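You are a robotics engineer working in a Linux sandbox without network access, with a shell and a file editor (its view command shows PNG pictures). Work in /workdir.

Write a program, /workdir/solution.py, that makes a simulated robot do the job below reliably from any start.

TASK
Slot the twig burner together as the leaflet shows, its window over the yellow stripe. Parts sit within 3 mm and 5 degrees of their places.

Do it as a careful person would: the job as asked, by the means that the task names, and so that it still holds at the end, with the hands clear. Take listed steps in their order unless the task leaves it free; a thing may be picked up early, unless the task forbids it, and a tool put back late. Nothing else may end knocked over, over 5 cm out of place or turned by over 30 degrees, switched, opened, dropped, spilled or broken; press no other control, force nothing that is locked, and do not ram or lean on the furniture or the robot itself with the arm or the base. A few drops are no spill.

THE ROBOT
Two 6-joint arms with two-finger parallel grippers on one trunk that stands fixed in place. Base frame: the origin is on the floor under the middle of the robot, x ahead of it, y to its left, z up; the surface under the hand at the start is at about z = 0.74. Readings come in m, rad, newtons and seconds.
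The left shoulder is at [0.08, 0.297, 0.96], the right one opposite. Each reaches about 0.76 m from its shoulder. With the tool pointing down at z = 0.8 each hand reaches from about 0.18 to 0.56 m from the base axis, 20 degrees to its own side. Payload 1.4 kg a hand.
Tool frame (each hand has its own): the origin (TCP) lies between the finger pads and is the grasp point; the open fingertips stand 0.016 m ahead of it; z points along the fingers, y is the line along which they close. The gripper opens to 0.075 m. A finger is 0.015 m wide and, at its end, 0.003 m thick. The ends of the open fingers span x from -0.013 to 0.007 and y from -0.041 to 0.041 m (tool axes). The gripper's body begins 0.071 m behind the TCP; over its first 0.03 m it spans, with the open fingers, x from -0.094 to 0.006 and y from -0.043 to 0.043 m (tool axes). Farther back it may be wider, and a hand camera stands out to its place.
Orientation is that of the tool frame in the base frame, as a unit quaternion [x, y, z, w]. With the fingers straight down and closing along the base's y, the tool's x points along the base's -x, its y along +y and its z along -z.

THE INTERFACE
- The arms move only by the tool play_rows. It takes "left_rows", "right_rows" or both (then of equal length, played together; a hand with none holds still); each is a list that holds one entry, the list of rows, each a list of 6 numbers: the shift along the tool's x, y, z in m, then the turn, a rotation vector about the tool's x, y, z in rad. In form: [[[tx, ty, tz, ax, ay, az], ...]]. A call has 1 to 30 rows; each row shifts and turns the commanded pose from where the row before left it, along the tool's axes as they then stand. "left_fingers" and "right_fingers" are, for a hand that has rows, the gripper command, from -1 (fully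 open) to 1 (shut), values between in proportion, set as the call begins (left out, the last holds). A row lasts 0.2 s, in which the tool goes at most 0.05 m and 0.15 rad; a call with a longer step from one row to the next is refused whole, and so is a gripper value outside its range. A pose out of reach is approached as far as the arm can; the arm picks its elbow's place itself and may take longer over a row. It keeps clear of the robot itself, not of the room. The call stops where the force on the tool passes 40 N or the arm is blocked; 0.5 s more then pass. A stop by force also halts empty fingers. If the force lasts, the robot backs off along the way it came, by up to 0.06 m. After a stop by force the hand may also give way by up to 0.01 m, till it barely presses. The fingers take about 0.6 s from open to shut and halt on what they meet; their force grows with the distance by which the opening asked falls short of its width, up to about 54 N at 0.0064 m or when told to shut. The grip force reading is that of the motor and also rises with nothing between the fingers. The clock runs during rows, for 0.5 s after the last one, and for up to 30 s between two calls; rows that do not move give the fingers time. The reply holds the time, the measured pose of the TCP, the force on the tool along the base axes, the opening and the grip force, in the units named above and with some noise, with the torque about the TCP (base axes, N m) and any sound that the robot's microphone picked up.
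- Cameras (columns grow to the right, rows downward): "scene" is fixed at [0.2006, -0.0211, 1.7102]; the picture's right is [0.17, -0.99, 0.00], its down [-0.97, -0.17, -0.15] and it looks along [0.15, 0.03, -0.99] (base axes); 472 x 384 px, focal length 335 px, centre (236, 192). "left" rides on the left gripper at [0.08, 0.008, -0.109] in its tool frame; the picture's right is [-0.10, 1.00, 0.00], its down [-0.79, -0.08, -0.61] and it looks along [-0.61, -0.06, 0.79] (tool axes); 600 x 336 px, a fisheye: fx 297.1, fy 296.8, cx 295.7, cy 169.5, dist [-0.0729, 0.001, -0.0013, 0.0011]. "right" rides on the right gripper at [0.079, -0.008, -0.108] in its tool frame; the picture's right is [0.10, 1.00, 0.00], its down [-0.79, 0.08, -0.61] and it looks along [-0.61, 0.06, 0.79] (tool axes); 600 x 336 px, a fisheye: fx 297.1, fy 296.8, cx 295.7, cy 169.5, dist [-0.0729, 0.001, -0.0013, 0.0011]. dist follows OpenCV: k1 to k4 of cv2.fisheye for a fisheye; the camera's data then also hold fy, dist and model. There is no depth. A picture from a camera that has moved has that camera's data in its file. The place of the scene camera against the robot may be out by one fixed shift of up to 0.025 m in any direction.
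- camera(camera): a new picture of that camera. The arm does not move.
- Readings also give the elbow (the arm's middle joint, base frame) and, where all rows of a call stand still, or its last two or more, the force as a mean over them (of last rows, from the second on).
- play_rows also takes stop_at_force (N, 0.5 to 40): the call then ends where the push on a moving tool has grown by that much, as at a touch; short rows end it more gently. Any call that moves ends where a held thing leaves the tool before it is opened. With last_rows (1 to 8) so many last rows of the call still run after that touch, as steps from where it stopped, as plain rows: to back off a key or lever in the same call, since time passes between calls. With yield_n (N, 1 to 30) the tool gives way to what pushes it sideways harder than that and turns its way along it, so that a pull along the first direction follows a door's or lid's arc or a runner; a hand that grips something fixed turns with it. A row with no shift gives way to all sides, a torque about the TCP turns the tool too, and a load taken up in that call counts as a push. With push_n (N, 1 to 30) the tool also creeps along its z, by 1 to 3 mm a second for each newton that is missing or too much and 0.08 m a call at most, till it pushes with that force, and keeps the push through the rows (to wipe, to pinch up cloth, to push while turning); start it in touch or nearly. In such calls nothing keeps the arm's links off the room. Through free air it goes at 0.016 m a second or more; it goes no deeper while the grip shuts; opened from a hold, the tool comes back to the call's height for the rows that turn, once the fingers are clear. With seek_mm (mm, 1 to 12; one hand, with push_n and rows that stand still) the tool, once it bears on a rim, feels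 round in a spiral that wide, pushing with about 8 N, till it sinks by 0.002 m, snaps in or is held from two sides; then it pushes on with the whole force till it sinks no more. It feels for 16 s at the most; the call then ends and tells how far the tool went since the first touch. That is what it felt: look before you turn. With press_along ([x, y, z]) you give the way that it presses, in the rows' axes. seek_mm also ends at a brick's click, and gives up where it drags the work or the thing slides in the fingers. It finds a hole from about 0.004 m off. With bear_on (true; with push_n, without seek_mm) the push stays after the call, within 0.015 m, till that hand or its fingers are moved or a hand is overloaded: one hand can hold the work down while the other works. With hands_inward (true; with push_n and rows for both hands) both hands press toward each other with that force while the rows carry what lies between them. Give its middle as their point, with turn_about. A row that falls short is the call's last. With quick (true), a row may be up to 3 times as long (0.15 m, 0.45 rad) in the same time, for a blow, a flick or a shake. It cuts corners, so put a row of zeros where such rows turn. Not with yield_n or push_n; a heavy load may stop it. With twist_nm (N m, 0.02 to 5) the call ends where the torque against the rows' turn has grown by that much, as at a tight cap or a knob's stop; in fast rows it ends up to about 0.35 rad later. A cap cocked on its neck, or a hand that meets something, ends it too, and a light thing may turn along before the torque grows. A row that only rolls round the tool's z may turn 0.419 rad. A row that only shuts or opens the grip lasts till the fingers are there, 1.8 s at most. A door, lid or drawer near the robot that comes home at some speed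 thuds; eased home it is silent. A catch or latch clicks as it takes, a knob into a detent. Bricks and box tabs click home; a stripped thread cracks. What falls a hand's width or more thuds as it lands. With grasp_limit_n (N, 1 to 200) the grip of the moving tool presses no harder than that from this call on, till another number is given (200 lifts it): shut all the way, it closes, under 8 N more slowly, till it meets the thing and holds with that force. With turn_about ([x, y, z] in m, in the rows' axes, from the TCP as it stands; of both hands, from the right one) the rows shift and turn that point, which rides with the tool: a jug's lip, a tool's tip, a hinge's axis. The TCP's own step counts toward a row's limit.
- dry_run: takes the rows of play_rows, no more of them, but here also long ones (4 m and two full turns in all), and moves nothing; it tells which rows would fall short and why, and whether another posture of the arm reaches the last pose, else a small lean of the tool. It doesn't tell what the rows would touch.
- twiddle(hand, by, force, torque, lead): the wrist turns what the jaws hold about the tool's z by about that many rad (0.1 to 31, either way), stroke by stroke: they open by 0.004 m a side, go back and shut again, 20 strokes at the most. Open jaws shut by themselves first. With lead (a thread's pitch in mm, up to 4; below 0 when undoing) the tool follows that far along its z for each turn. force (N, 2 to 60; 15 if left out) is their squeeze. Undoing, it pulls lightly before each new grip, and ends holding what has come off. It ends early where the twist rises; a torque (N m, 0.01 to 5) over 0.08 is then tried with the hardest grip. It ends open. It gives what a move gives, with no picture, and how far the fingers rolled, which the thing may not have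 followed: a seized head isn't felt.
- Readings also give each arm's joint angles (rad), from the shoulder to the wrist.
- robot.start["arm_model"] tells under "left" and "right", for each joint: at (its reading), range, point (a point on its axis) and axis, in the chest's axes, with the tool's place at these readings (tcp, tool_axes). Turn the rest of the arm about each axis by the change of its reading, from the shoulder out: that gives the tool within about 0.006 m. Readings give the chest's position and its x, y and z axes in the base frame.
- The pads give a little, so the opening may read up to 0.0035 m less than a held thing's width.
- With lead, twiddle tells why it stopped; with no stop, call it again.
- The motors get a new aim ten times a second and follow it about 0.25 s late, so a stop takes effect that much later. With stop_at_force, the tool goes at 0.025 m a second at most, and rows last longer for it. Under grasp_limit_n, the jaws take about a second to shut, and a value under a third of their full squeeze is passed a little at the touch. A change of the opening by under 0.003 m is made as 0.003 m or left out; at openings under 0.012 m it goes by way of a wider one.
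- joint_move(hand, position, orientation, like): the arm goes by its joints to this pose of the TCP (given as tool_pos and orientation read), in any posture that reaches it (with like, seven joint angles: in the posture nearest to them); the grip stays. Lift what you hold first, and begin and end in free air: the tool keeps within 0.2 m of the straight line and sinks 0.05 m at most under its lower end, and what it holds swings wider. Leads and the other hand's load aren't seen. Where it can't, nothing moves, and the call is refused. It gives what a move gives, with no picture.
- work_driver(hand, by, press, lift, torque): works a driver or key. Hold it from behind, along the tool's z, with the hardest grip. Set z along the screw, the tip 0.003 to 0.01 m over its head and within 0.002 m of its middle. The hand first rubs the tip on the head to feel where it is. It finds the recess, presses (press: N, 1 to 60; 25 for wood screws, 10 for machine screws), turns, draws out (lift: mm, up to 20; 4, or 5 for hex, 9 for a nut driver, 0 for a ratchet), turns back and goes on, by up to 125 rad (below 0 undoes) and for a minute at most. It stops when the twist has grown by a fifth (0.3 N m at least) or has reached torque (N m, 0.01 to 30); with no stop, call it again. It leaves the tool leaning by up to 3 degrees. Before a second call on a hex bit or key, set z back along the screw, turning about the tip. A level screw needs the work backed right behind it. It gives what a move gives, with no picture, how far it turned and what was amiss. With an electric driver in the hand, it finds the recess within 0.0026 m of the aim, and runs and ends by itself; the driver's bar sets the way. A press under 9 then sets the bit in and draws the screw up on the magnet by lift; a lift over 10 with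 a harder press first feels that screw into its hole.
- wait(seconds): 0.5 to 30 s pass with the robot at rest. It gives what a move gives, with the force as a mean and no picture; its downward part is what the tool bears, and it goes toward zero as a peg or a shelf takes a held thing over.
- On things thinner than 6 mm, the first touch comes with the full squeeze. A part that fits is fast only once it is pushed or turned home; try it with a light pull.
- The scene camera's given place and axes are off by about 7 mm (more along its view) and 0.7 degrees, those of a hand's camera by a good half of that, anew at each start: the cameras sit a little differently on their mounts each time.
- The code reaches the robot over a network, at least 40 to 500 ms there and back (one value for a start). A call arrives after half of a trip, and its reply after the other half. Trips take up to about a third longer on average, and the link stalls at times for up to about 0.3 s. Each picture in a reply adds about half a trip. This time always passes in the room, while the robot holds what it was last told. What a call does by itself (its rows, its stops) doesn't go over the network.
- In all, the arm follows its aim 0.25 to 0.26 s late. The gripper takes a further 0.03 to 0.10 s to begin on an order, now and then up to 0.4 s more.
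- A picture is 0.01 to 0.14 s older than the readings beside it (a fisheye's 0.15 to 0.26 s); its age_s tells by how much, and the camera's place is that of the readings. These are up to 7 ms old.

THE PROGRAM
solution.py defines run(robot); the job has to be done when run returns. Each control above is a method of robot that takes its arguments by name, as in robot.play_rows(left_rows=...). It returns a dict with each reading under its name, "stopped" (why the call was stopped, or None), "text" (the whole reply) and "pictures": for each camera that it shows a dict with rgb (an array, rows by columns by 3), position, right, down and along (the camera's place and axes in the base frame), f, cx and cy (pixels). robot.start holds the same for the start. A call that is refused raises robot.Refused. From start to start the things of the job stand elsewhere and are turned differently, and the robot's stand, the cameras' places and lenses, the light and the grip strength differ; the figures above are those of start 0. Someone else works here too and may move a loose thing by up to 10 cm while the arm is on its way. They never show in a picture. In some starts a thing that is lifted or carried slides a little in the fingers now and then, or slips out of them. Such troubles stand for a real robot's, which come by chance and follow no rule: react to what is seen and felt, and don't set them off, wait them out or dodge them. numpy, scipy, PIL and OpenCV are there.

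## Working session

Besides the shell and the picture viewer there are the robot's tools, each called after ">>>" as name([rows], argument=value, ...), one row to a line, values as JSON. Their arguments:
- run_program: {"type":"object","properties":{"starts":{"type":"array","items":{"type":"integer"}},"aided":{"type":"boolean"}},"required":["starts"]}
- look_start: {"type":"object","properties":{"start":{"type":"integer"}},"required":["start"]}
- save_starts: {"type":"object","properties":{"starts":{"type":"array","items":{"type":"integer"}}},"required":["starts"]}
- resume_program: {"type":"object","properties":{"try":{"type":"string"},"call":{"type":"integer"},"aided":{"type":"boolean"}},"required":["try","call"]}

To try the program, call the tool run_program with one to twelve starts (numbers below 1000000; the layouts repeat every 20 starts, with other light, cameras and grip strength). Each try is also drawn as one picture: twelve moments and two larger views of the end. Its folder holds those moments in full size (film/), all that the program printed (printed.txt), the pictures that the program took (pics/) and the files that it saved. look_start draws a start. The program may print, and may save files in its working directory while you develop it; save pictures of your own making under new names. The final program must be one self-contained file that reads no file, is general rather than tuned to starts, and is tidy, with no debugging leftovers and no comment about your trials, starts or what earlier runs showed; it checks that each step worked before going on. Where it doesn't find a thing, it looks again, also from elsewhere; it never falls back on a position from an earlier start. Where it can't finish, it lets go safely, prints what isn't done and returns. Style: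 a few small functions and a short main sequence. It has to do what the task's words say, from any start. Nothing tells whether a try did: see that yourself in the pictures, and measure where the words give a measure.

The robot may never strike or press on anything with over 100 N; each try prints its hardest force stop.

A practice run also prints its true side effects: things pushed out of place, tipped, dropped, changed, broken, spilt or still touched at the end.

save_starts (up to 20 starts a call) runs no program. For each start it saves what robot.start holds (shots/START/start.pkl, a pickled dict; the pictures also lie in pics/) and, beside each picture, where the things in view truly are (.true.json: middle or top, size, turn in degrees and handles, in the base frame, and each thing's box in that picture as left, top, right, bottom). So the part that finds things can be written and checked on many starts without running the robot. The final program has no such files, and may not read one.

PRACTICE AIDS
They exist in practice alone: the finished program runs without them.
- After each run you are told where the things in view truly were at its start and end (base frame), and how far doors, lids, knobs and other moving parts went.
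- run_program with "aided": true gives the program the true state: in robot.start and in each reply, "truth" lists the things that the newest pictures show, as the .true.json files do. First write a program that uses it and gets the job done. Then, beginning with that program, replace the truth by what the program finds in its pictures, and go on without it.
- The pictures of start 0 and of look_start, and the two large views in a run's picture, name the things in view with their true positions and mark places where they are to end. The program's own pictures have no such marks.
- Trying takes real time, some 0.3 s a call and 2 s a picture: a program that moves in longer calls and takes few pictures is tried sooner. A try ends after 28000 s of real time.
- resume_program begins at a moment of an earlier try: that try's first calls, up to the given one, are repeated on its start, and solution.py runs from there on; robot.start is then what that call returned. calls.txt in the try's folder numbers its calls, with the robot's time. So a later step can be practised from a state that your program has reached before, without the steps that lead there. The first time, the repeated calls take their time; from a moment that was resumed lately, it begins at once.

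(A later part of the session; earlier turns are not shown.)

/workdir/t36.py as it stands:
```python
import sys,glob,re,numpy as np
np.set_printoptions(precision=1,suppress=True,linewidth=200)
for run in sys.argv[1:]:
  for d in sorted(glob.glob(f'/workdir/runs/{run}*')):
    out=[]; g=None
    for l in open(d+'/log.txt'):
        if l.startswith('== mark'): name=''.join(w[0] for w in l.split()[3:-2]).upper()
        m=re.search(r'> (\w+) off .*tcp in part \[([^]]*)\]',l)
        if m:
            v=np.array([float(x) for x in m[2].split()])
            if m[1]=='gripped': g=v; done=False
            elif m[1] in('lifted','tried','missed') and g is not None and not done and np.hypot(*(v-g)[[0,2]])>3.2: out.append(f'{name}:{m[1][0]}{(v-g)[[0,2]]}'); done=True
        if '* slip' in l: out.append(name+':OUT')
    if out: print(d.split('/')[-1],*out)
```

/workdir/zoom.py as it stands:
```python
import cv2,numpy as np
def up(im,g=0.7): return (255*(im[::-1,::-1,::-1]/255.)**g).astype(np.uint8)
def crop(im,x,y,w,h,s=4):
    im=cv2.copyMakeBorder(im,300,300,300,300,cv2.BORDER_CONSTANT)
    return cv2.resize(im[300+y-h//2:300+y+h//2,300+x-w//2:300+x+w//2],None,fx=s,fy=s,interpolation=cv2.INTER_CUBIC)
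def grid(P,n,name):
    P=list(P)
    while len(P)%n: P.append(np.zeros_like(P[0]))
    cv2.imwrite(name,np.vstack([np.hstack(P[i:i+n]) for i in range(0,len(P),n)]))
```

>>> run_program(starts=[146,147,148,149,151,152,153,154,155,156,157,158])

```text
start 146: the program ran to its end; ended at 920 s after 551 calls; force stops 0; side effects: none; picture: runs/046_start146/film.png
truly, at the start (base frame, m): side plate middle [0.526, 0.248, 0.808], turned 11.0 degrees; side plate middle [0.533, 0.213, 0.808], turned 11.0 degrees; plain plate middle [0.539, 0.177, 0.801], turned 11.0 degrees; window plate middle [0.546, 0.142, 0.801], turned 11.0 degrees; fire grate middle [0.364, -0.321, 0.752], turned -9.0 degrees; firebrick liner middle [0.546, -0.1, 0.803], turned -75.0 degrees; firebrick liner middle [0.559, -0.151, 0.803], turned -75.0 degrees; flue top middle [0.491, -0.276, 0.75], turned 171.0 degrees; lower pot bar middle [0.319, 0.203, 0.762], turned -22.0 degrees; upper pot bar middle [0.304, 0.166, 0.762], turned -22.0 degrees; burner foot plate middle [0.425, 0.025, 0.746], turned -90.0 degrees; liner comb middle [0.552, -0.125, 0.752], turned -75.0 degrees; bar comb middle [0.312, 0.184, 0.749], turned -112.0 degrees; plate comb middle [0.536, 0.195, 0.756], turned -79.0 degrees; leaflet middle [0.728, 0.017, 0.873], turned -90.0 degrees
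truly, at the end (base frame, m): side plate middle [0.426, -0.023, 0.807], turned 0.0 degrees; side plate middle [0.426, 0.073, 0.807], turned 0.0 degrees; plain plate middle [0.473, 0.024, 0.807], turned -90.0 degrees; window plate middle [0.377, 0.025, 0.807], turned -90.0 degrees; fire grate middle [0.425, 0.025, 0.756], turned 90.0 degrees; firebrick liner middle [0.425, 0.061, 0.801], turned -90.0 degrees; flue top middle [0.425, 0.024, 0.872], turned 90.0 degrees; lower pot bar middle [0.425, 0.024, 0.885], turned 0.0 degrees; upper pot bar middle [0.425, 0.024, 0.885], turned -90.0 degrees; blanket middle [0.469, -0.477, 0.763], its own corners [[0.333, -0.474, 0.741], [0.439, -0.522, 0.741], [0.537, -0.43, 0.745], [0.496, -0.562, 0.741]], 21% lying open; bar comb middle [0.312, 0.185, 0.749], turned -112.0 degrees; plate comb middle [0.535, 0.196, 0.756], turned -80.0 degrees
calls 551 pics 157 cpu 74

start 147: the program ran to its end; ended at 680 s after 512 calls; force stops 0; side effects: none; picture: runs/046_start147/film.png
truly, at the start (base frame, m): side plate middle [0.561, 0.246, 0.808], turned 6.0 degrees; side plate middle [0.565, 0.21, 0.808], turned 6.0 degrees; plain plate middle [0.569, 0.174, 0.801], turned 6.0 degrees; window plate middle [0.573, 0.138, 0.801], turned 6.0 degrees; fire grate middle [0.397, -0.112, 0.752], turned 178.0 degrees; firebrick liner middle [0.567, -0.186, 0.803], turned -99.0 degrees; firebrick liner middle [0.559, -0.238, 0.803], turned -99.0 degrees; flue top middle [0.415, -0.283, 0.75], turned 178.0 degrees; lower pot bar middle [0.408, 0.186, 0.762], turned 0.0 degrees; upper pot bar middle [0.408, 0.146, 0.762], turned 0.0 degrees; burner foot plate middle [0.475, 0.025, 0.746], turned -90.0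 degrees; liner comb middle [0.563, -0.212, 0.752], turned -99.0 degrees; bar comb middle [0.408, 0.166, 0.749], turned -90.0 degrees
truly, at the end (base frame, m): side plate middle [0.475, -0.023, 0.807], turned 0.0 degrees; side plate middle [0.475, 0.073, 0.807], turned 0.0 degrees; plain plate middle [0.523, 0.025, 0.807], turned -90.0 degrees; window plate middle [0.428, 0.024, 0.807], turned -90.0 degrees; fire grate middle [0.474, 0.025, 0.756], turned 90.0 degrees; firebrick liner middle [0.475, 0.061, 0.801], turned -90.0 degrees; firebrick liner middle [0.475, -0.011, 0.801], turned -90.0 degrees; flue top middle [0.476, 0.025, 0.872], turned -90.0 degrees; lower pot bar middle [0.476, 0.025, 0.885], turned 0.0 degrees; upper pot bar middle [0.475, 0.025, 0.885], turned 90.0 degrees; blanket middle [0.519, -0.477, 0.763], its own corners [[0.383, -0.474, 0.741], [0.489, -0.522, 0.741], [0.588, -0.43, 0.745], [0.546, -0.562, 0.741]], 21% lying open; bar comb middle [0.408, 0.164, 0.749], turned -90.0 degrees; liner comb middle [0.562, -0.213, 0.752], turned -99.0 degrees; plate comb middle [0.566, 0.194, 0.756], turned -84.0 degrees
calls 512 pics 144 cpu 59

start 148: the program ran to its end; ended at 766 s after 530 calls; force stops 0; side effects: none; picture: runs/046_start148/film.png
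truly, at the start (base frame, m): side plate middle [0.474, 0.302, 0.808], turned 12.0 degrees; side plate middle [0.482, 0.266, 0.808], turned 12.0 degrees; plain plate middle [0.489, 0.231, 0.801], turned 12.0 degrees; window plate middle [0.497, 0.196, 0.801], turned 12.0 degrees; fire grate middle [0.278, -0.065, 0.752], turned 5.0 degrees; firebrick liner middle [0.544, -0.094, 0.803], turned -83.0 degrees; firebrick liner middle [0.551, -0.146, 0.803], turned -83.0 degrees; flue top middle [0.329, -0.221, 0.75], turned -23.0 degrees; lower pot bar middle [0.326, 0.312, 0.762], turned 0.0 degrees; upper pot bar middle [0.326, 0.272, 0.762], turned 0.0 degrees; bar comb middle [0.326, 0.292, 0.749], turned -90.0 degrees; blanket middle [0.469, -0.427, 0.763], its own corners [[0.333, -0.424, 0.741], [0.439, -0.472, 0.741], [0.538, -0.38, 0.745], [0.496, -0.512, 0.741]], 21% lying open; plate comb middle [0.485, 0.249, 0.756], turned -78.0 degrees; burner foot plate middle [0.425, 0.075, 0.746], turned -90.0 degrees; liner comb middle [0.547, -0.12, 0.752], turned -83.0 degrees
truly, at the end (base frame, m): side plate middle [0.425, 0.027, 0.807], turned 0.0 degrees; side plate middle [0.425, 0.123, 0.807], turned 0.0 degrees; plain plate middle [0.473, 0.076, 0.807], turned -90.0 degrees; window plate middle [0.377, 0.076, 0.807], turned -90.0 degrees; fire grate middle [0.425, 0.075, 0.756], turned 90.0 degrees; firebrick liner middle [0.425, 0.111, 0.801], turned -90.0 degrees; flue top middle [0.425, 0.075, 0.872], turned -90.0 degrees; lower pot bar middle [0.425, 0.075, 0.885], turned 0.0 degrees; upper pot bar middle [0.425, 0.076, 0.885], turned -90.0 degrees; bar comb middle [0.326, 0.292, 0.749], turned -90.0 degrees; blanket middle [0.469, -0.427, 0.763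], its own corners [[0.333, -0.424, 0.741], [0.439, -0.472, 0.741], [0.538, -0.38, 0.745], [0.496, -0.512, 0.741]], 21% lying open; plate comb middle [0.485, 0.25, 0.756], turned -78.0 degrees; burner foot plate middle [0.425, 0.075, 0.746], turned -90.0 degrees
calls 530 pics 152 cpu 67

start 149: the program ran to its end; ended at 753 s after 522 calls; force stops 0; side effects: none; picture: runs/046_start149/film.png
truly, at the start (base frame, m): side plate middle [0.503, 0.245, 0.808], turned 8.0 degrees; side plate middle [0.508, 0.21, 0.808], turned 8.0 degrees; plain plate middle [0.513, 0.174, 0.801], turned 8.0 degrees; window plate middle [0.518, 0.138, 0.801], turned 8.0 degrees; fire grate middle [0.383, -0.124, 0.752], turned -12.0 degrees; firebrick liner middle [0.503, -0.158, 0.803], turned -102.0 degrees; firebrick liner middle [0.492, -0.209, 0.803], turned -102.0 degrees; flue top middle [0.339, -0.282, 0.75], turned 8.0 degrees; lower pot bar middle [0.289, 0.2, 0.762], turned -8.0 degrees; upper pot bar middle [0.284, 0.16, 0.762], turned -8.0 degrees; burner foot plate middle [0.425, 0.025, 0.746], turned -90.0 degrees; liner comb middle [0.497, -0.184, 0.752], turned -102.0 degrees; bar comb middle [0.286, 0.18, 0.749], turned -98.0 degrees
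truly, at the end (base frame, m): side plate middle [0.425, -0.023, 0.807], turned 0.0 degrees; side plate middle [0.426, 0.073, 0.807], turned 0.0 degrees; plain plate middle [0.473, 0.025, 0.807], turned -90.0 degrees; window plate middle [0.378, 0.025, 0.807], turned -90.0 degrees; fire grate middle [0.425, 0.026, 0.756], turned 90.0 degrees; firebrick liner middle [0.425, 0.061, 0.801], turned -90.0 degrees; firebrick liner middle [0.425, -0.011, 0.801], turned -90.0 degrees; flue top middle [0.425, 0.024, 0.872], turned 90.0 degrees; lower pot bar middle [0.425, 0.024, 0.884], turned 0.0 degrees; upper pot bar middle [0.425, 0.024, 0.884], turned -90.0 degrees; blanket middle [0.469, -0.477, 0.763], its own corners [[0.333, -0.474, 0.741], [0.439, -0.522, 0.741], [0.538, -0.43, 0.745], [0.496, -0.562, 0.741]], 21% lying open; bar comb middle [0.286, 0.182, 0.749], turned -97.0 degrees; plate comb middle [0.511, 0.193, 0.756], turned -82.0 degrees; liner comb middle [0.496, -0.186, 0.752], turned -102.0 degrees
calls 522 pics 151 cpu 61

start 151: the program ran to its end; ended at 789 s after 542 calls; force stops 0; side effects: none; picture: runs/046_start151/film.png
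truly, at the start (base frame, m): side plate middle [0.495, 0.295, 0.808], turned 6.0 degrees; side plate middle [0.499, 0.259, 0.808], turned 6.0 degrees; plain plate middle [0.503, 0.223, 0.801], turned 6.0 degrees; window plate middle [0.507, 0.188, 0.801], turned 6.0 degrees; fire grate middle [0.492, -0.234, 0.752], turned -169.0 degrees; firebrick liner middle [0.525, -0.043, 0.803], turned -93.0 degrees; firebrick liner middle [0.522, -0.095, 0.803], turned -93.0 degrees; flue top middle [0.306, -0.119, 0.75], turned -114.0 degrees; lower pot bar middle [0.298, 0.277, 0.762], turned 17.0 degrees; upper pot bar middle [0.309, 0.238, 0.762], turned 17.0 degrees; bar comb middle [0.303, 0.257, 0.749], turned -73.0 degrees; plate comb middle [0.501, 0.241, 0.756], turned -84.0 degrees; burner foot plate middle [0.425, 0.075, 0.746], turned -90.0 degrees; liner comb middle [0.524, -0.069, 0.752], turned -93.0 degrees; blanket middle [0.469, -0.427, 0.763], its own corners [[0.333, -0.424, 0.741], [0.439, -0.472, 0.741], [0.537, -0.38, 0.745], [0.496, -0.512, 0.741]], 21% lying open; leaflet middle [0.726, 0.039, 0.873], turned -91.0 degrees
truly, at the end (base frame, m): side plate middle [0.425, 0.027, 0.807], turned 0.0 degrees; side plate middle [0.425, 0.123, 0.807], turned 0.0 degrees; plain plate middle [0.473, 0.074, 0.807], turned -91.0 degrees; window plate middle [0.378, 0.074, 0.807], turned -90.0 degrees; fire grate middle [0.424, 0.075, 0.756], turned 90.0 degrees; firebrick liner middle [0.425, 0.112, 0.801], turned -90.0 degrees; flue top middle [0.425, 0.075, 0.872], turned -90.0 degrees; lower pot bar middle [0.425, 0.075, 0.884], turned 0.0 degrees; upper pot bar middle [0.425, 0.075, 0.884], turned -90.0 degrees; bar comb middle [0.302, 0.259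, 0.749], turned -74.0 degrees; blanket middle [0.469, -0.427, 0.763], its own corners [[0.333, -0.424, 0.741], [0.439, -0.472, 0.741], [0.537, -0.38, 0.745], [0.496, -0.512, 0.741]], 21% lying open; plate comb middle [0.501, 0.242, 0.756], turned -84.0 degrees; burner foot plate middle [0.425, 0.075, 0.746], turned -90.0 degrees
calls 542 pics 153 cpu 60

start 152: the program ran to its end; ended at 853 s after 519 calls; force stops 0; side effects: none; picture: runs/046_start152/film.png
truly, at the start (base frame, m): side plate middle [0.483, 0.3, 0.808], turned 9.0 degrees; side plate middle [0.489, 0.264, 0.808], turned 9.0 degrees; plain plate middle [0.494, 0.229, 0.801], turned 9.0 degrees; window plate middle [0.5, 0.193, 0.801], turned 9.0 degrees; fire grate middle [0.278, 0.105, 0.752], turned 82.0 degrees; firebrick liner middle [0.526, -0.069, 0.803], turned -94.0 degrees; firebrick liner middle [0.523, -0.12, 0.803], turned -94.0 degrees; flue top middle [0.37, -0.114, 0.75], turned -115.0 degrees; lower pot bar middle [0.318, 0.233, 0.762], turned -7.0 degrees; upper pot bar middle [0.313, 0.193, 0.762], turned -7.0 degrees; bar comb middle [0.315, 0.213, 0.749], turned -97.0 degrees; burner foot plate middle [0.425, 0.075, 0.746], turned -90.0 degrees; plate comb middle [0.491, 0.247, 0.756], turned -81.0 degrees; liner comb middle [0.524, -0.095, 0.752], turned -94.0 degrees; leaflet middle [0.69, 0.058, 0.873], turned -90.0 degrees
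truly, at the end (base frame, m): side plate middle [0.426, 0.027, 0.807], turned 0.0 degrees; side plate middle [0.425, 0.123, 0.807], turned 0.0 degrees; plain plate middle [0.474, 0.075, 0.807], turned -90.0 degrees; window plate middle [0.377, 0.074, 0.807], turned -90.0 degrees; fire grate middle [0.425, 0.076, 0.756], turned 90.0 degrees; firebrick liner middle [0.425, 0.111, 0.801], turned -90.0 degrees; flue top middle [0.426, 0.076, 0.872], turned -90.0 degrees; lower pot bar middle [0.425, 0.075, 0.885], turned 0.0 degrees; upper pot bar middle [0.425, 0.075, 0.885], turned -89.0 degrees; blanket middle [0.469, -0.427, 0.763], its own corners [[0.333, -0.424, 0.741], [0.439, -0.472, 0.741], [0.537, -0.38, 0.745], [0.496, -0.512, 0.741]], 21% lying open; bar comb middle [0.315, 0.215, 0.749], turned -97.0 degrees; plate comb middle [0.491, 0.247, 0.756], turned -81.0 degrees; liner comb middle [0.523, -0.099, 0.752], turned -93.0 degrees; burner foot plate middle [0.425, 0.075, 0.746], turned -90.0 degrees
calls 519 pics 147 cpu 58

start 153: the program ran to its end; ended at 766 s after 593 calls; force stops 0; side effects: none; picture: runs/046_start153/film.png
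truly, at the start (base frame, m): side plate middle [0.525, 0.359, 0.808], turned -2.0 degrees; side plate middle [0.523, 0.323, 0.808], turned -2.0 degrees; plain plate middle [0.522, 0.287, 0.801], turned -2.0 degrees; window plate middle [0.52, 0.251, 0.801], turned -2.0 degrees; fire grate middle [0.316, -0.121, 0.752], turned -162.0 degrees; firebrick liner middle [0.594, -0.054, 0.803], turned -88.0 degrees; firebrick liner middle [0.596, -0.106, 0.803], turned -88.0 degrees; flue top middle [0.472, -0.151, 0.75], turned 92.0 degrees; lower pot bar middle [0.362, 0.313, 0.762], turned -14.0 degrees; upper pot bar middle [0.352, 0.274, 0.762], turned -14.0 degrees; bar comb middle [0.357, 0.293, 0.749], turned -104.0 degrees; plate comb middle [0.522, 0.305, 0.756], turned -92.0 degrees; burner foot plate middle [0.475, 0.125, 0.746], turned -90.0 degrees; liner comb middle [0.595, -0.08, 0.752], turned -88.0 degrees
truly, at the end (base frame, m): side plate middle [0.475, 0.077, 0.807], turned 0.0 degrees; side plate middle [0.475, 0.173, 0.807], turned 0.0 degrees; plain plate middle [0.523, 0.125, 0.807], turned -90.0 degrees; window plate middle [0.427, 0.126, 0.807], turned -90.0 degrees; fire grate middle [0.475, 0.126, 0.756], turned -90.0 degrees; firebrick liner middle [0.474, 0.161, 0.801], turned -90.0 degrees; flue top middle [0.476, 0.126, 0.872], turned 90.0 degrees; lower pot bar middle [0.475, 0.126, 0.884], turned 0.0 degrees; upper pot bar middle [0.475, 0.126, 0.884], turned -90.0 degrees; bar comb middle [0.356, 0.291, 0.749], turned -104.0 degrees; blanket middle [0.519, -0.377, 0.763], its own corners [[0.383, -0.374, 0.741], [0.489, -0.422, 0.741], [0.588, -0.33, 0.745], [0.546, -0.462, 0.741]], 21% lying open; plate comb middle [0.522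, 0.305, 0.756], turned -92.0 degrees; burner foot plate middle [0.475, 0.125, 0.746], turned -90.0 degrees
calls 593 pics 157 cpu 58

start 154: the program ran to its end; ended at 819 s after 561 calls; force stops 0; side effects: none; picture: runs/046_start154/film.png
truly, at the start (base frame, m): side plate middle [0.429, 0.266, 0.808], turned 1.0 degrees; side plate middle [0.43, 0.23, 0.808], turned 1.0 degrees; plain plate middle [0.43, 0.194, 0.801], turned 1.0 degrees; window plate middle [0.431, 0.158, 0.801], turned 1.0 degrees; fire grate middle [0.216, -0.131, 0.752], turned 107.0 degrees; firebrick liner middle [0.513, -0.099, 0.803], turned -93.0 degrees; firebrick liner middle [0.511, -0.151, 0.803], turned -93.0 degrees; flue top middle [0.368, -0.216, 0.75], turned -134.0 degrees; lower pot bar middle [0.264, 0.222, 0.762], turned -18.0 degrees; upper pot bar middle [0.251, 0.184, 0.762], turned -18.0 degrees; burner foot plate middle [0.375, 0.025, 0.746], turned -90.0 degrees; liner comb middle [0.512, -0.125, 0.752], turned -93.0 degrees; bar comb middle [0.257, 0.203, 0.749], turned -108.0 degrees; plate comb middle [0.43, 0.212, 0.756], turned -89.0 degrees
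truly, at the end (base frame, m): side plate middle [0.375, -0.023, 0.807], turned 0.0 degrees; side plate middle [0.374, 0.073, 0.807], turned 0.0 degrees; plain plate middle [0.423, 0.025, 0.807], turned -89.0 degrees; window plate middle [0.327, 0.025, 0.807], turned -90.0 degrees; fire grate middle [0.374, 0.026, 0.756], turned 90.0 degrees; firebrick liner middle [0.375, 0.061, 0.801], turned -90.0 degrees; flue top middle [0.375, 0.025, 0.872], turned -90.0 degrees; lower pot bar middle [0.374, 0.025, 0.885], turned 0.0 degrees; upper pot bar middle [0.375, 0.025, 0.885], turned -90.0 degrees; blanket middle [0.419, -0.477, 0.763], its own corners [[0.283, -0.474, 0.741], [0.389, -0.522, 0.741], [0.488, -0.43, 0.745], [0.446, -0.562, 0.741]], 21% lying open; bar comb middle [0.257, 0.203, 0.749], turned -108.0 degrees; plate comb middle [0.43, 0.213, 0.756], turned -89.0 degrees; liner comb middle [0.512, -0.127, 0.752], turned -92.0 degrees
calls 561 pics 168 cpu 99

start 155: the program ran to its end; ended at 787 s after 591 calls; force stops 0; side effects: none; picture: runs/046_start155/film.png
truly, at the start (base frame, m): side plate middle [0.495, 0.264, 0.808], turned 1.0 degrees; side plate middle [0.496, 0.228, 0.808], turned 1.0 degrees; plain plate middle [0.497, 0.192, 0.801], turned 1.0 degrees; window plate middle [0.497, 0.156, 0.801], turned 1.0 degrees; fire grate middle [0.226, 0.022, 0.752], turned 80.0 degrees; firebrick liner middle [0.486, -0.1, 0.803], turned -80.0 degrees; firebrick liner middle [0.495, -0.151, 0.803], turned -80.0 degrees; flue top middle [0.382, -0.265, 0.75], turned -11.0 degrees; lower pot bar middle [0.278, 0.215, 0.762], turned 15.0 degrees; upper pot bar middle [0.289, 0.176, 0.762], turned 15.0 degrees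; bar comb middle [0.284, 0.195, 0.749], turned -75.0 degrees; burner foot plate middle [0.375, 0.025, 0.746], turned -90.0 degrees; plate comb middle [0.496, 0.21, 0.756], turned -89.0 degrees; liner comb middle [0.491, -0.125, 0.752], turned -80.0 degrees; leaflet middle [0.674, 0.025, 0.873], turned -90.0 degrees
truly, at the end (base frame, m): side plate middle [0.376, -0.023, 0.807], turned 0.0 degrees; side plate middle [0.376, 0.074, 0.807], turned 0.0 degrees; plain plate middle [0.423, 0.025, 0.807], turned -90.0 degrees; window plate middle [0.328, 0.026, 0.807], turned -90.0 degrees; fire grate middle [0.375, 0.026, 0.756], turned 90.0 degrees; firebrick liner middle [0.375, 0.062, 0.801], turned -90.0 degrees; flue top middle [0.376, 0.026, 0.872], turned -90.0 degrees; lower pot bar middle [0.376, 0.026, 0.885], turned 0.0 degrees; upper pot bar middle [0.376, 0.025, 0.885], turned -90.0 degrees; blanket middle [0.419, -0.477, 0.763], its own corners [[0.283, -0.474, 0.741], [0.389, -0.522, 0.741], [0.488, -0.43, 0.745], [0.446, -0.562, 0.741]], 21% lying open; bar comb middle [0.282, 0.199, 0.749], turned -75.0 degrees; plate comb middle [0.496, 0.211, 0.756], turned -89.0 degrees; liner comb middle [0.49, -0.121, 0.752], turned -80.0 degrees
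calls 591 pics 168 cpu 62

start 156: the program ran to its end; ended at 1007 s after 630 calls; force stops 0; side effects: none; picture: runs/046_start156/film.png
truly, at the start (base frame, m): side plate middle [0.563, 0.245, 0.808], turned 2.0 degrees; side plate middle [0.564, 0.209, 0.808], turned 2.0 degrees; plain plate middle [0.565, 0.173, 0.801], turned 2.0 degrees; window plate middle [0.566, 0.137, 0.801], turned 2.0 degrees; fire grate middle [0.325, 0.054, 0.752], turned -72.0 degrees; firebrick liner middle [0.517, -0.132, 0.803], turned -78.0 degrees; firebrick liner middle [0.528, -0.183, 0.803], turned -78.0 degrees; flue top middle [0.36, -0.232, 0.75], turned 131.0 degrees; lower pot bar middle [0.393, 0.221, 0.762], turned -19.0 degrees; upper pot bar middle [0.38, 0.183, 0.762], turned -19.0 degrees; bar comb middle [0.386, 0.202, 0.749], turned -109.0 degrees; burner foot plate middle [0.475, 0.025, 0.746], turned -90.0 degrees; liner comb middle [0.522, -0.158, 0.752], turned -78.0 degrees; plate comb middle [0.564, 0.191, 0.756], turned -88.0 degrees
truly, at the end (base frame, m): side plate middle [0.476, -0.023, 0.807], turned 0.0 degrees; side plate middle [0.476, 0.073, 0.807], turned 0.0 degrees; plain plate middle [0.523, 0.025, 0.807], turned -90.0 degrees; window plate middle [0.427, 0.025, 0.807], turned -90.0 degrees; fire grate middle [0.475, 0.025, 0.756], turned -90.0 degrees; firebrick liner middle [0.475, 0.061, 0.801], turned -90.0 degrees; flue top middle [0.476, 0.025, 0.872], turned 90.0 degrees; lower pot bar middle [0.476, 0.025, 0.885], turned 0.0 degrees; upper pot bar middle [0.476, 0.025, 0.885], turned -90.0 degrees; blanket middle [0.519, -0.477, 0.763], its own corners [[0.383, -0.474, 0.741], [0.489, -0.522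, 0.741], [0.588, -0.43, 0.745], [0.546, -0.562, 0.741]], 21% lying open; bar comb middle [0.386, 0.202, 0.749], turned -109.0 degrees; plate comb middle [0.564, 0.192, 0.756], turned -89.0 degrees; liner comb middle [0.522, -0.158, 0.752], turned -78.0 degrees
calls 630 pics 172 cpu 91

start 157: the program ran to its end; ended at 866 s after 608 calls; force stops 0; side effects: none; picture: runs/046_start157/film.png
truly, at the start (base frame, m): side plate middle [0.487, 0.262, 0.808], turned -7.0 degrees; side plate middle [0.483, 0.226, 0.808], turned -7.0 degrees; plain plate middle [0.478, 0.191, 0.801], turned -7.0 degrees; window plate middle [0.474, 0.155, 0.801], turned -7.0 degrees; fire grate middle [0.285, -0.244, 0.752], turned 179.0 degrees; firebrick liner middle [0.545, -0.118, 0.803], turned -106.0 degrees; firebrick liner middle [0.531, -0.168, 0.803], turned -106.0 degrees; flue top middle [0.4, -0.155, 0.75], turned -83.0 degrees; lower pot bar middle [0.33, 0.238, 0.762], turned -3.0 degrees; upper pot bar middle [0.328, 0.198, 0.762], turned -3.0 degrees; bar comb middle [0.329, 0.218, 0.749], turned -93.0 degrees; blanket middle [0.469, -0.477, 0.763], its own corners [[0.333, -0.474, 0.741], [0.439, -0.522, 0.741], [0.538, -0.43, 0.745], [0.496, -0.562, 0.741]], 21% lying open; plate comb middle [0.48, 0.208, 0.756], turned -97.0 degrees; burner foot plate middle [0.425, 0.025, 0.746], turned -90.0 degrees; leaflet middle [0.717, 0.01, 0.873], turned -92.0 degrees; liner comb middle [0.538, -0.143, 0.752], turned -106.0 degrees
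truly, at the end (base frame, m): side plate middle [0.426, -0.023, 0.807], turned 0.0 degrees; side plate middle [0.426, 0.073, 0.807], turned 0.0 degrees; plain plate middle [0.473, 0.026, 0.807], turned -90.0 degrees; window plate middle [0.377, 0.025, 0.807], turned -90.0 degrees; fire grate middle [0.425, 0.025, 0.756], turned 90.0 degrees; firebrick liner middle [0.425, 0.061, 0.801], turned -90.0 degrees; flue top middle [0.426, 0.025, 0.872], turned -90.0 degrees; lower pot bar middle [0.426, 0.025, 0.885], turned 0.0 degrees; upper pot bar middle [0.426, 0.025, 0.885], turned -90.0 degrees; blanket middle [0.469, -0.477, 0.763], its own corners [[0.333, -0.474, 0.741], [0.439, -0.522, 0.741], [0.538, -0.43, 0.745], [0.496, -0.562, 0.741]], 21% lying open; bar comb middle [0.329, 0.219, 0.749], turned -93.0 degrees; plate comb middle [0.48, 0.209, 0.756], turned -97.0 degrees; liner comb middle [0.536, -0.145, 0.752], turned -106.0 degrees
calls 608 pics 166 cpu 59

start 158: the program ran to its end; ended at 876 s after 536 calls; force stops 0; side effects: none; picture: runs/046_start158/film.png
truly, at the start (base frame, m): side plate middle [0.486, 0.305, 0.808], turned -9.0 degrees; side plate middle [0.48, 0.269, 0.808], turned -9.0 degrees; plain plate middle [0.474, 0.234, 0.801], turned -9.0 degrees; window plate middle [0.468, 0.198, 0.801], turned -9.0 degrees; fire grate middle [0.271, 0.088, 0.752], turned 46.0 degrees; firebrick liner middle [0.545, -0.078, 0.803], turned -99.0 degrees; firebrick liner middle [0.537, -0.13, 0.803], turned -99.0 degrees; flue top middle [0.339, -0.11, 0.75], turned -81.0 degrees; lower pot bar middle [0.333, 0.248, 0.762], turned -16.0 degrees; upper pot bar middle [0.322, 0.21, 0.762], turned -16.0 degrees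; bar comb middle [0.327, 0.229, 0.749], turned -106.0 degrees; burner foot plate middle [0.425, 0.075, 0.746], turned -90.0 degrees; plate comb middle [0.477, 0.251, 0.756], turned -99.0 degrees; liner comb middle [0.541, -0.104, 0.752], turned -99.0 degrees
truly, at the end (base frame, m): side plate middle [0.425, 0.027, 0.807], turned 0.0 degrees; side plate middle [0.425, 0.123, 0.807], turned 0.0 degrees; plain plate middle [0.473, 0.075, 0.807], turned -90.0 degrees; window plate middle [0.377, 0.076, 0.807], turned -90.0 degrees; fire grate middle [0.425, 0.076, 0.756], turned -90.0 degrees; firebrick liner middle [0.425, 0.111, 0.801], turned -90.0 degrees; flue top middle [0.425, 0.076, 0.872], turned -90.0 degrees; lower pot bar middle [0.425, 0.075, 0.885], turned 0.0 degrees; upper pot bar middle [0.425, 0.075, 0.885], turned -90.0 degrees; blanket middle [0.469, -0.427, 0.763], its own corners [[0.333, -0.424, 0.741], [0.439, -0.472, 0.741], [0.538, -0.38, 0.745], [0.496, -0.512, 0.741]], 21% lying open; bar comb middle [0.327, 0.229, 0.749], turned -106.0 degrees; plate comb middle [0.477, 0.251, 0.756], turned -99.0 degrees; burner foot plate middle [0.425, 0.075, 0.746], turned -90.0 degrees
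calls 536 pics 147 cpu 57
```

```bash
cd /workdir && ./sm 046 && python3 t36.py 046; cat runs/046*/printed.txt | grep -v '^calls'
```

```text
046_start146  |FG@38  S:s0.24  S:l0.5 r15 |LL@90 r25 |RL@142 r25 |RSP@192 l15 |LSP@238 l15 tops[ 37.1 -35.9] |PP@287 l40 |WP@354 l20 tops[ 36.1 -36.6] |FT@423 r20 |LPB@465 l15 |UPB@504 l25/20
046_start147  |FG@30 r15 |LL@70 r30 |RL@116 r15 |RSP@163 l25 |LSP@205 l20 tops[ 35.8 -36.2] |PP@258 l55/-12 |WP@319 l25 tops[ 35.9 -36.6] |FT@381 r30 |LPB@424 l20 |UPB@461 r35/-40
046_start148  |FG@41 l15 |LL@81 r35 |RL@126 r20 |RSP@174 l15 |LSP@215 l15 tops[ 36.5 -35.7] |PP@265 l40 |WP@347 l20 tops[ 37. -35.6] |FT@408 r30 |LPB@448 l15 |UPB@487 l20/20
046_start149  |FG@28  S:s0.59 l15 |LL@78 r20 |RL@127 r15 |RSP@172 l15 |LSP@215 l15 tops[ 21.4 -36.1] tops[ 36.9 -36.2] |PP@269 l35 |WP@333 l15 tops[ 36.8 -36.3] |FT@392 r20 |LPB@435 l15/35 |UPB@476 l20/35
046_start151  |FG@29 r20 !48 the held thing left the to  * slip fire grate [ 485.2 -228.4  764.5]  S:s0.6 r20 |LL@103 r35 |RL@149 r20 |RSP@191 l15 |LSP@233 l15 tops[ 20.9 -36.2] tops[ 36.7 -36. ] |PP@294 l35 |WP@361 l20 tops[ 37. -36.4] |FT@423 l10 |LPB@467 l10 |UPB@500 l15/20
046_start152  |FG@29 l-5 |LL@72 r30 |RL@122 r15x |RSP@186 l15 |LSP@233 l15 tops[ 36.1 -36. ] |PP@283 l35 |WP@338 l15 tops[ 35.8 -36.4] |FT@391 l15 |LPB@439 l15 |UPB@477 l35/20
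046_start153  |FG@26 l15 |LL@75 r55xx |RL@160 r35 |RSP@212 l15x |LSP@280 l15 tops[ 36.5 -35.5] |PP@331 l60/-12 |WP@400 l30 tops[ 36.8 -35.7] |FT@462 r45 |LPB@508 l15 |UPB@547 l30/20
046_start154  |FG@77 l-10 |LL@125 r15 |RL@170 r15 |RSP@214 l15x |LSP@272 l15 tops[ 36.5 -36.1] |PP@319 l35 |WP@380 l20 tops[ 36. -36.5] |FT@443 r15 |LPB@481 l15/35 |UPB@519 l10/35
046_start155  |FG@28 l-15 |LL@66 r15 |RL@109 r15xxx |RSP@190 l15 |LSP@234 l15 tops[ 36.4 -36.4] |PP@282 l25 |WP@366 l15 tops[ 36.1 -37.3] |FT@422 r15 !441 the held thing left the to  * slip flue top [ 378.6 -261.6  768.5]  S:s0.49 r15 |LPB@490 l10/35 |UPB@526 l10/20x
046_start156  |FG@43 r15 |LL@87 r30 |RL@140 r15 |RSP@193 l25 |LSP@243 l20 tops[ 36.4 -35.9] |PP@288 l50/-12x |WP@448 l25 tops[ 36. -37.] |FT@512 r25 |LPB@550 l20 |UPB@585 l20/-30
046_start157  |FG@27 r15 |LL@68 r25 |RL@117 r15 |RSP@161 l15 |LSP@204 l15 tops[ 36.2 -36.7] |PP@251 l35 |WP@331 l15xx tops[ 36.2 -36.3] |FT@468 r20 |LPB@522 l15 |UPB@564 l20/20
046_start158  |FG@29 r15/-15 |LL@77 r35 |RL@126 r20x |RSP@186 l15 |LSP@232 l15 tops[ 35.9 -36.6] |PP@278 l35 |WP@343 l15 tops[ 36.5 -36. ] |FT@404 l15 |LPB@449 l15 |UPB@492 l10/-30
046_start148 PP:t[-0.8  7.4]
046_start151 FG:OUT FG:t[-0.7  5.2] LL:t[1.1 4.3] RSP:t[0.8 9.2]
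046_start152 RL:m[2.5 6. ] LSP:t[1.7 5.5] WP:t[-1.   3.9]
046_start155 RL:m[ 6.2 -0.5] FT:OUT
046_start156 LL:t[1.8 6.2] RSP:t[1.3 6.5]
```

```bash
cd /workdir && cat fa; ./fa 046_start155 'right liner' 2>&1 | cut -c1-210 | head -90
```

```text
#!/usr/bin/env python3
"""fa RUN part-substring: the course of each fitting attempt"""
import sys,glob,re
for d in sorted(glob.glob(f'/workdir/runs/{sys.argv[1]}*'),key=lambda d:int(d.split('start')[1])):
    on=False;row=[];n=0
    for l in open(d+'/log.txt'):
        if l.startswith('== mark'): on=sys.argv[2] in l and ('fit' in l); name=l.split()[3][0]; n=0
        elif on and l.startswith('     ') and '[' in l:
            v=re.findall(r'\[([^]]*)\]',l); o=[float(x) for x in v[-1].split()]
            row.append(('V%.1f:'%float(v[0]) if 'side' in l else l.split()[0][0] if l.split()[0][0].isalpha() else '')+'%.0f,%.0f,%.0f'%tuple(o))
        elif on and 'leans' in l: row.append('L%.1f/%.1f'%tuple(float(x) for x in l.split()[1:3]))
        elif on and ('> missed' in l or '> left' in l):
            n+=1
            if n<=int(sys.argv[3] if len(sys.argv)>3 else 3): print(d.split('start')[1],name,' '.join(row).replace('-0,','0,'),l.split()[1].upper()[0])
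            row=[]
155 r  M
155 r  M
155 r  M
```

```bash
cd /workdir && ./fa 046_start153 'left liner' 2>&1 | cut -c1-210 | head -70
```

```text
153 l -3,-4,1 -6,0,-2 -7,0,-6 -1,2,-4 1,3,-4 -7,2,-2 M
153 l -5,-1,-0 -4,1,-5 -6,1,-5 -3,3,-5 -1,4,-4 0,4,-4 -8,1,-3 M
153 l -4,-2,2 -4,0,-4 -5,0,-6 1,2,-4 1,1,-7 L
```

```bash
cd /workdir && awk '/== mark pick right liner/{f=1} /== mark pick right side/{f=0} f' runs/046_start155/log.txt | sed 's/  */ /g; s/\[ /\[/g; s/ sd \[[^]]*\] \[[^]]*\]//' | grep . | cut -c1-220
```

```text
== mark pick right liner call 109
 grip right (0, 15, 0, 0, 0.0, 0.0)
look 36 r | foot plate ok n213 q0.75 d1.3/0.2 | liner comb ok n35 q0.82 d0.8/0.2 | right liner ok n62 q0.83 d0.4/0.3 
 grip right (0, 15, 0, 0, 0.0, 0.0)
look 37 r | foot plate ok n50 q0.65 d0.6/0.1 | liner comb ok n89 q0.74 d0.3/0.1 | right liner ok n49 q0.82 d0.4/0.1 
look 38 r | foot plate ok n62 q0.70 d0.2/0.0 | liner comb ok n114 q0.76 d0.3/0.0 | right liner ok n55 q0.83 d0.6/0.1 
look 39 r | foot plate ok n79 q0.80 d0.4/0.0 | liner comb ok n146 q0.74 d0.1/0.1 | right liner ok n64 q0.82 d1.8/0.1 
 > gripped off [122.5 -139.6 1.6] [0.1 0. 10.2] F [1.1 0.7 0.5] w 0.0127 lag [1. 0.1 -0.1] tcp in part [-0.3 0.1 104.3] call 122
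look 40 r | foot plate ok n60 q0.69 d0.1/0.0 | liner comb ok n101 q0.77 d0.2/0.2 | right liner ok n61 q0.66 d3.6/1.3 
 > lifted off [117.7 -140.6 35.7] [-0.2 1.9 10.4] F [0.6 -0.6 -1.8] w 0.0124 lag [-3.5 -1.6 -11.5] tcp in part [0.9 -0.1 103.9] call 125
look 41 r | foot plate ok n82 q0.71 d1.8/0.2 | right liner ok n59 q0.63 d1.3/2.0 SLID0.44 
== mark fit right liner call 128
look 42 l | foot plate ok n201 q0.78 d2.5/0.2 | right liner ok n82 q0.56 d3.2/1.2 | fire grate ok n115 q0.73 d0.3/0.0 | left liner ok n41 q0.83 d0.1/0.2 
look 43 r | foot plate ok n81 q0.73 d1.2/0.1 | right liner ok n58 q0.62 d0.1/0.0 | fire grate ok n237 q0.68 d0.3/0.1 | left liner ok n74 q0.83 d0.2/0.1 
look 44 r | foot plate ok n69 q0.81 d1.2/0.1 | right liner NO n58 q0.34 d0.0/0.0 
 > missed off [0.3 10. 30.8] [-0.5 0.5 0.5] F [-1.1 -3.4 2.3] w 0.0124 lag [3. -6.8 7.2] tcp in part [5.9 0. 103.8] call 141
look 45 l | foot plate ok n191 q0.76 d0.6/0.1 | right liner NO n62 q0.37 d0.0/0.0 | fire grate ok n115 q0.62 d0.3/0.1 | left liner ok n41 q0.82 d0.1/0.2 
look 46 r | foot plate ok n69 q0.80 d0.3/0.1 | right liner NO n58 q0.32 d0.0/0.0 | fire grate ok n163 q0.62 d0.4/0.2 | left liner ok n74 q0.82 d0.4/0.3 
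look 47 r | foot plate ok n66 q0.75 d0.9/0.1 | right liner NO n58 q0.31 d0.0/0.0 
 > missed off [5.7 9.5 24.5] [-0.1 0.5 0.1] F [0.2 -2.8 -0.3] w 0.0127 lag [6.1 -9.8 -0.1] tcp in part [6. 0. 103.8] call 154
look 48 l | foot plate ok n190 q0.76 d0.4/0.1 | right liner NO n61 q0.37 d0.0/0.0 | fire grate ok n92 q0.68 d0.3/0.1 | left liner ok n42 q0.83 d0.1/0.2 
look 49 r | foot plate ok n66 q0.74 d0.2/0.0 | right liner ok n59 q0.62 d23.1/9.4 SLID0.33 | fire grate ok n174 q0.63 d0.7/0.2 | left liner ok n71 q0.84 d0.2/0.1 
look 50 r | foot plate ok n88 q0.79 d0.7/0.1 | right liner ok n59 q0.59 d4.0/0.9 
 > missed off [-6.8 4.8 21. ] [0.3 2.2 0.7] F [-1.1 -1.4 -3.3] w 0.0124 lag [2.1 -4.4 -6.5] tcp in part [6.9 -0.3 114.7] call 167
look 51 l | foot plate ok n182 q0.77 d0.3/0.1 | right liner ok n65 q0.69 d30.7/14.9 SLID0.35 | fire grate ok n105 q0.65 d0.3/0.1 | left liner ok n42 q0.82 d0.1/0.2 
look 52 r | foot plate ok n85 q0.83 d0.3/0.1 | right liner NO n38 q0.42 d0.0/0.0 | fire grate ok n190 q0.60 d0.5/0.2 | left liner ok n75 q0.83 d0.1/0.1 
 [-3. -3. -3.5 5. 4. ] [-4.1 -3.8 -2.6]
 [-3. -3. -3.9 5. 4. 0. 6. ] [-4.2 -2.6 -2.6]
 [-3. -3. -4.3 5. 4. 0. 12. ] [-4.1 -0.1 -2.7]
 [-3 0 -9 5 4 0 3] [-1.6 -1. -7.3]
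 [0. 0. -8. 5. 4. 13.5 4. ] [4. -1.1 -8.4]
 [0. 0. -17.] [2.3 -0.3 -9.6]
look 53 r | foot plate ok n67 q0.75 d2.7/0.2 | right liner ok n43 q0.65 d13.0/4.6 SLID0.45 
look 54 l | foot plate ok n185 q0.78 d0.7/0.1 | right liner ok n56 q0.73 d12.3/3.9 SLID0.29 
 > tried off [-2.2 2.6 0.2] [0. -0.3 0.2] F [-0.2 -0.5 3.5] w 0.0124 lag [-7.3 -6.6 -0.3] tcp in part [4.6 -0.5 125.5] call 184
look 55 l | foot plate ok n177 q0.80 d0.1/0.0 | right liner ok n63 q0.81 d0.5/0.3 
look 56 r | foot plate ok n51 q0.76 d0.8/0.1 | right liner ok n38 q0.84 d1.9/1.3 
 > left off [-0.6 1.8 -0.2] [1. 0.4 0.1] F [-0.1 0.3 -0.9] w 0.0254 lag [-0.4 -1.2 -5.5] tcp in part [0.6 2.6 167.3] call 189
```

```bash
cd /workdir && python3 show.py 046_start155 40 41 42 45 46 49 51 53 54 s=1.8 at=right w=600 h=560 n=3
```

```text
(no output)
```

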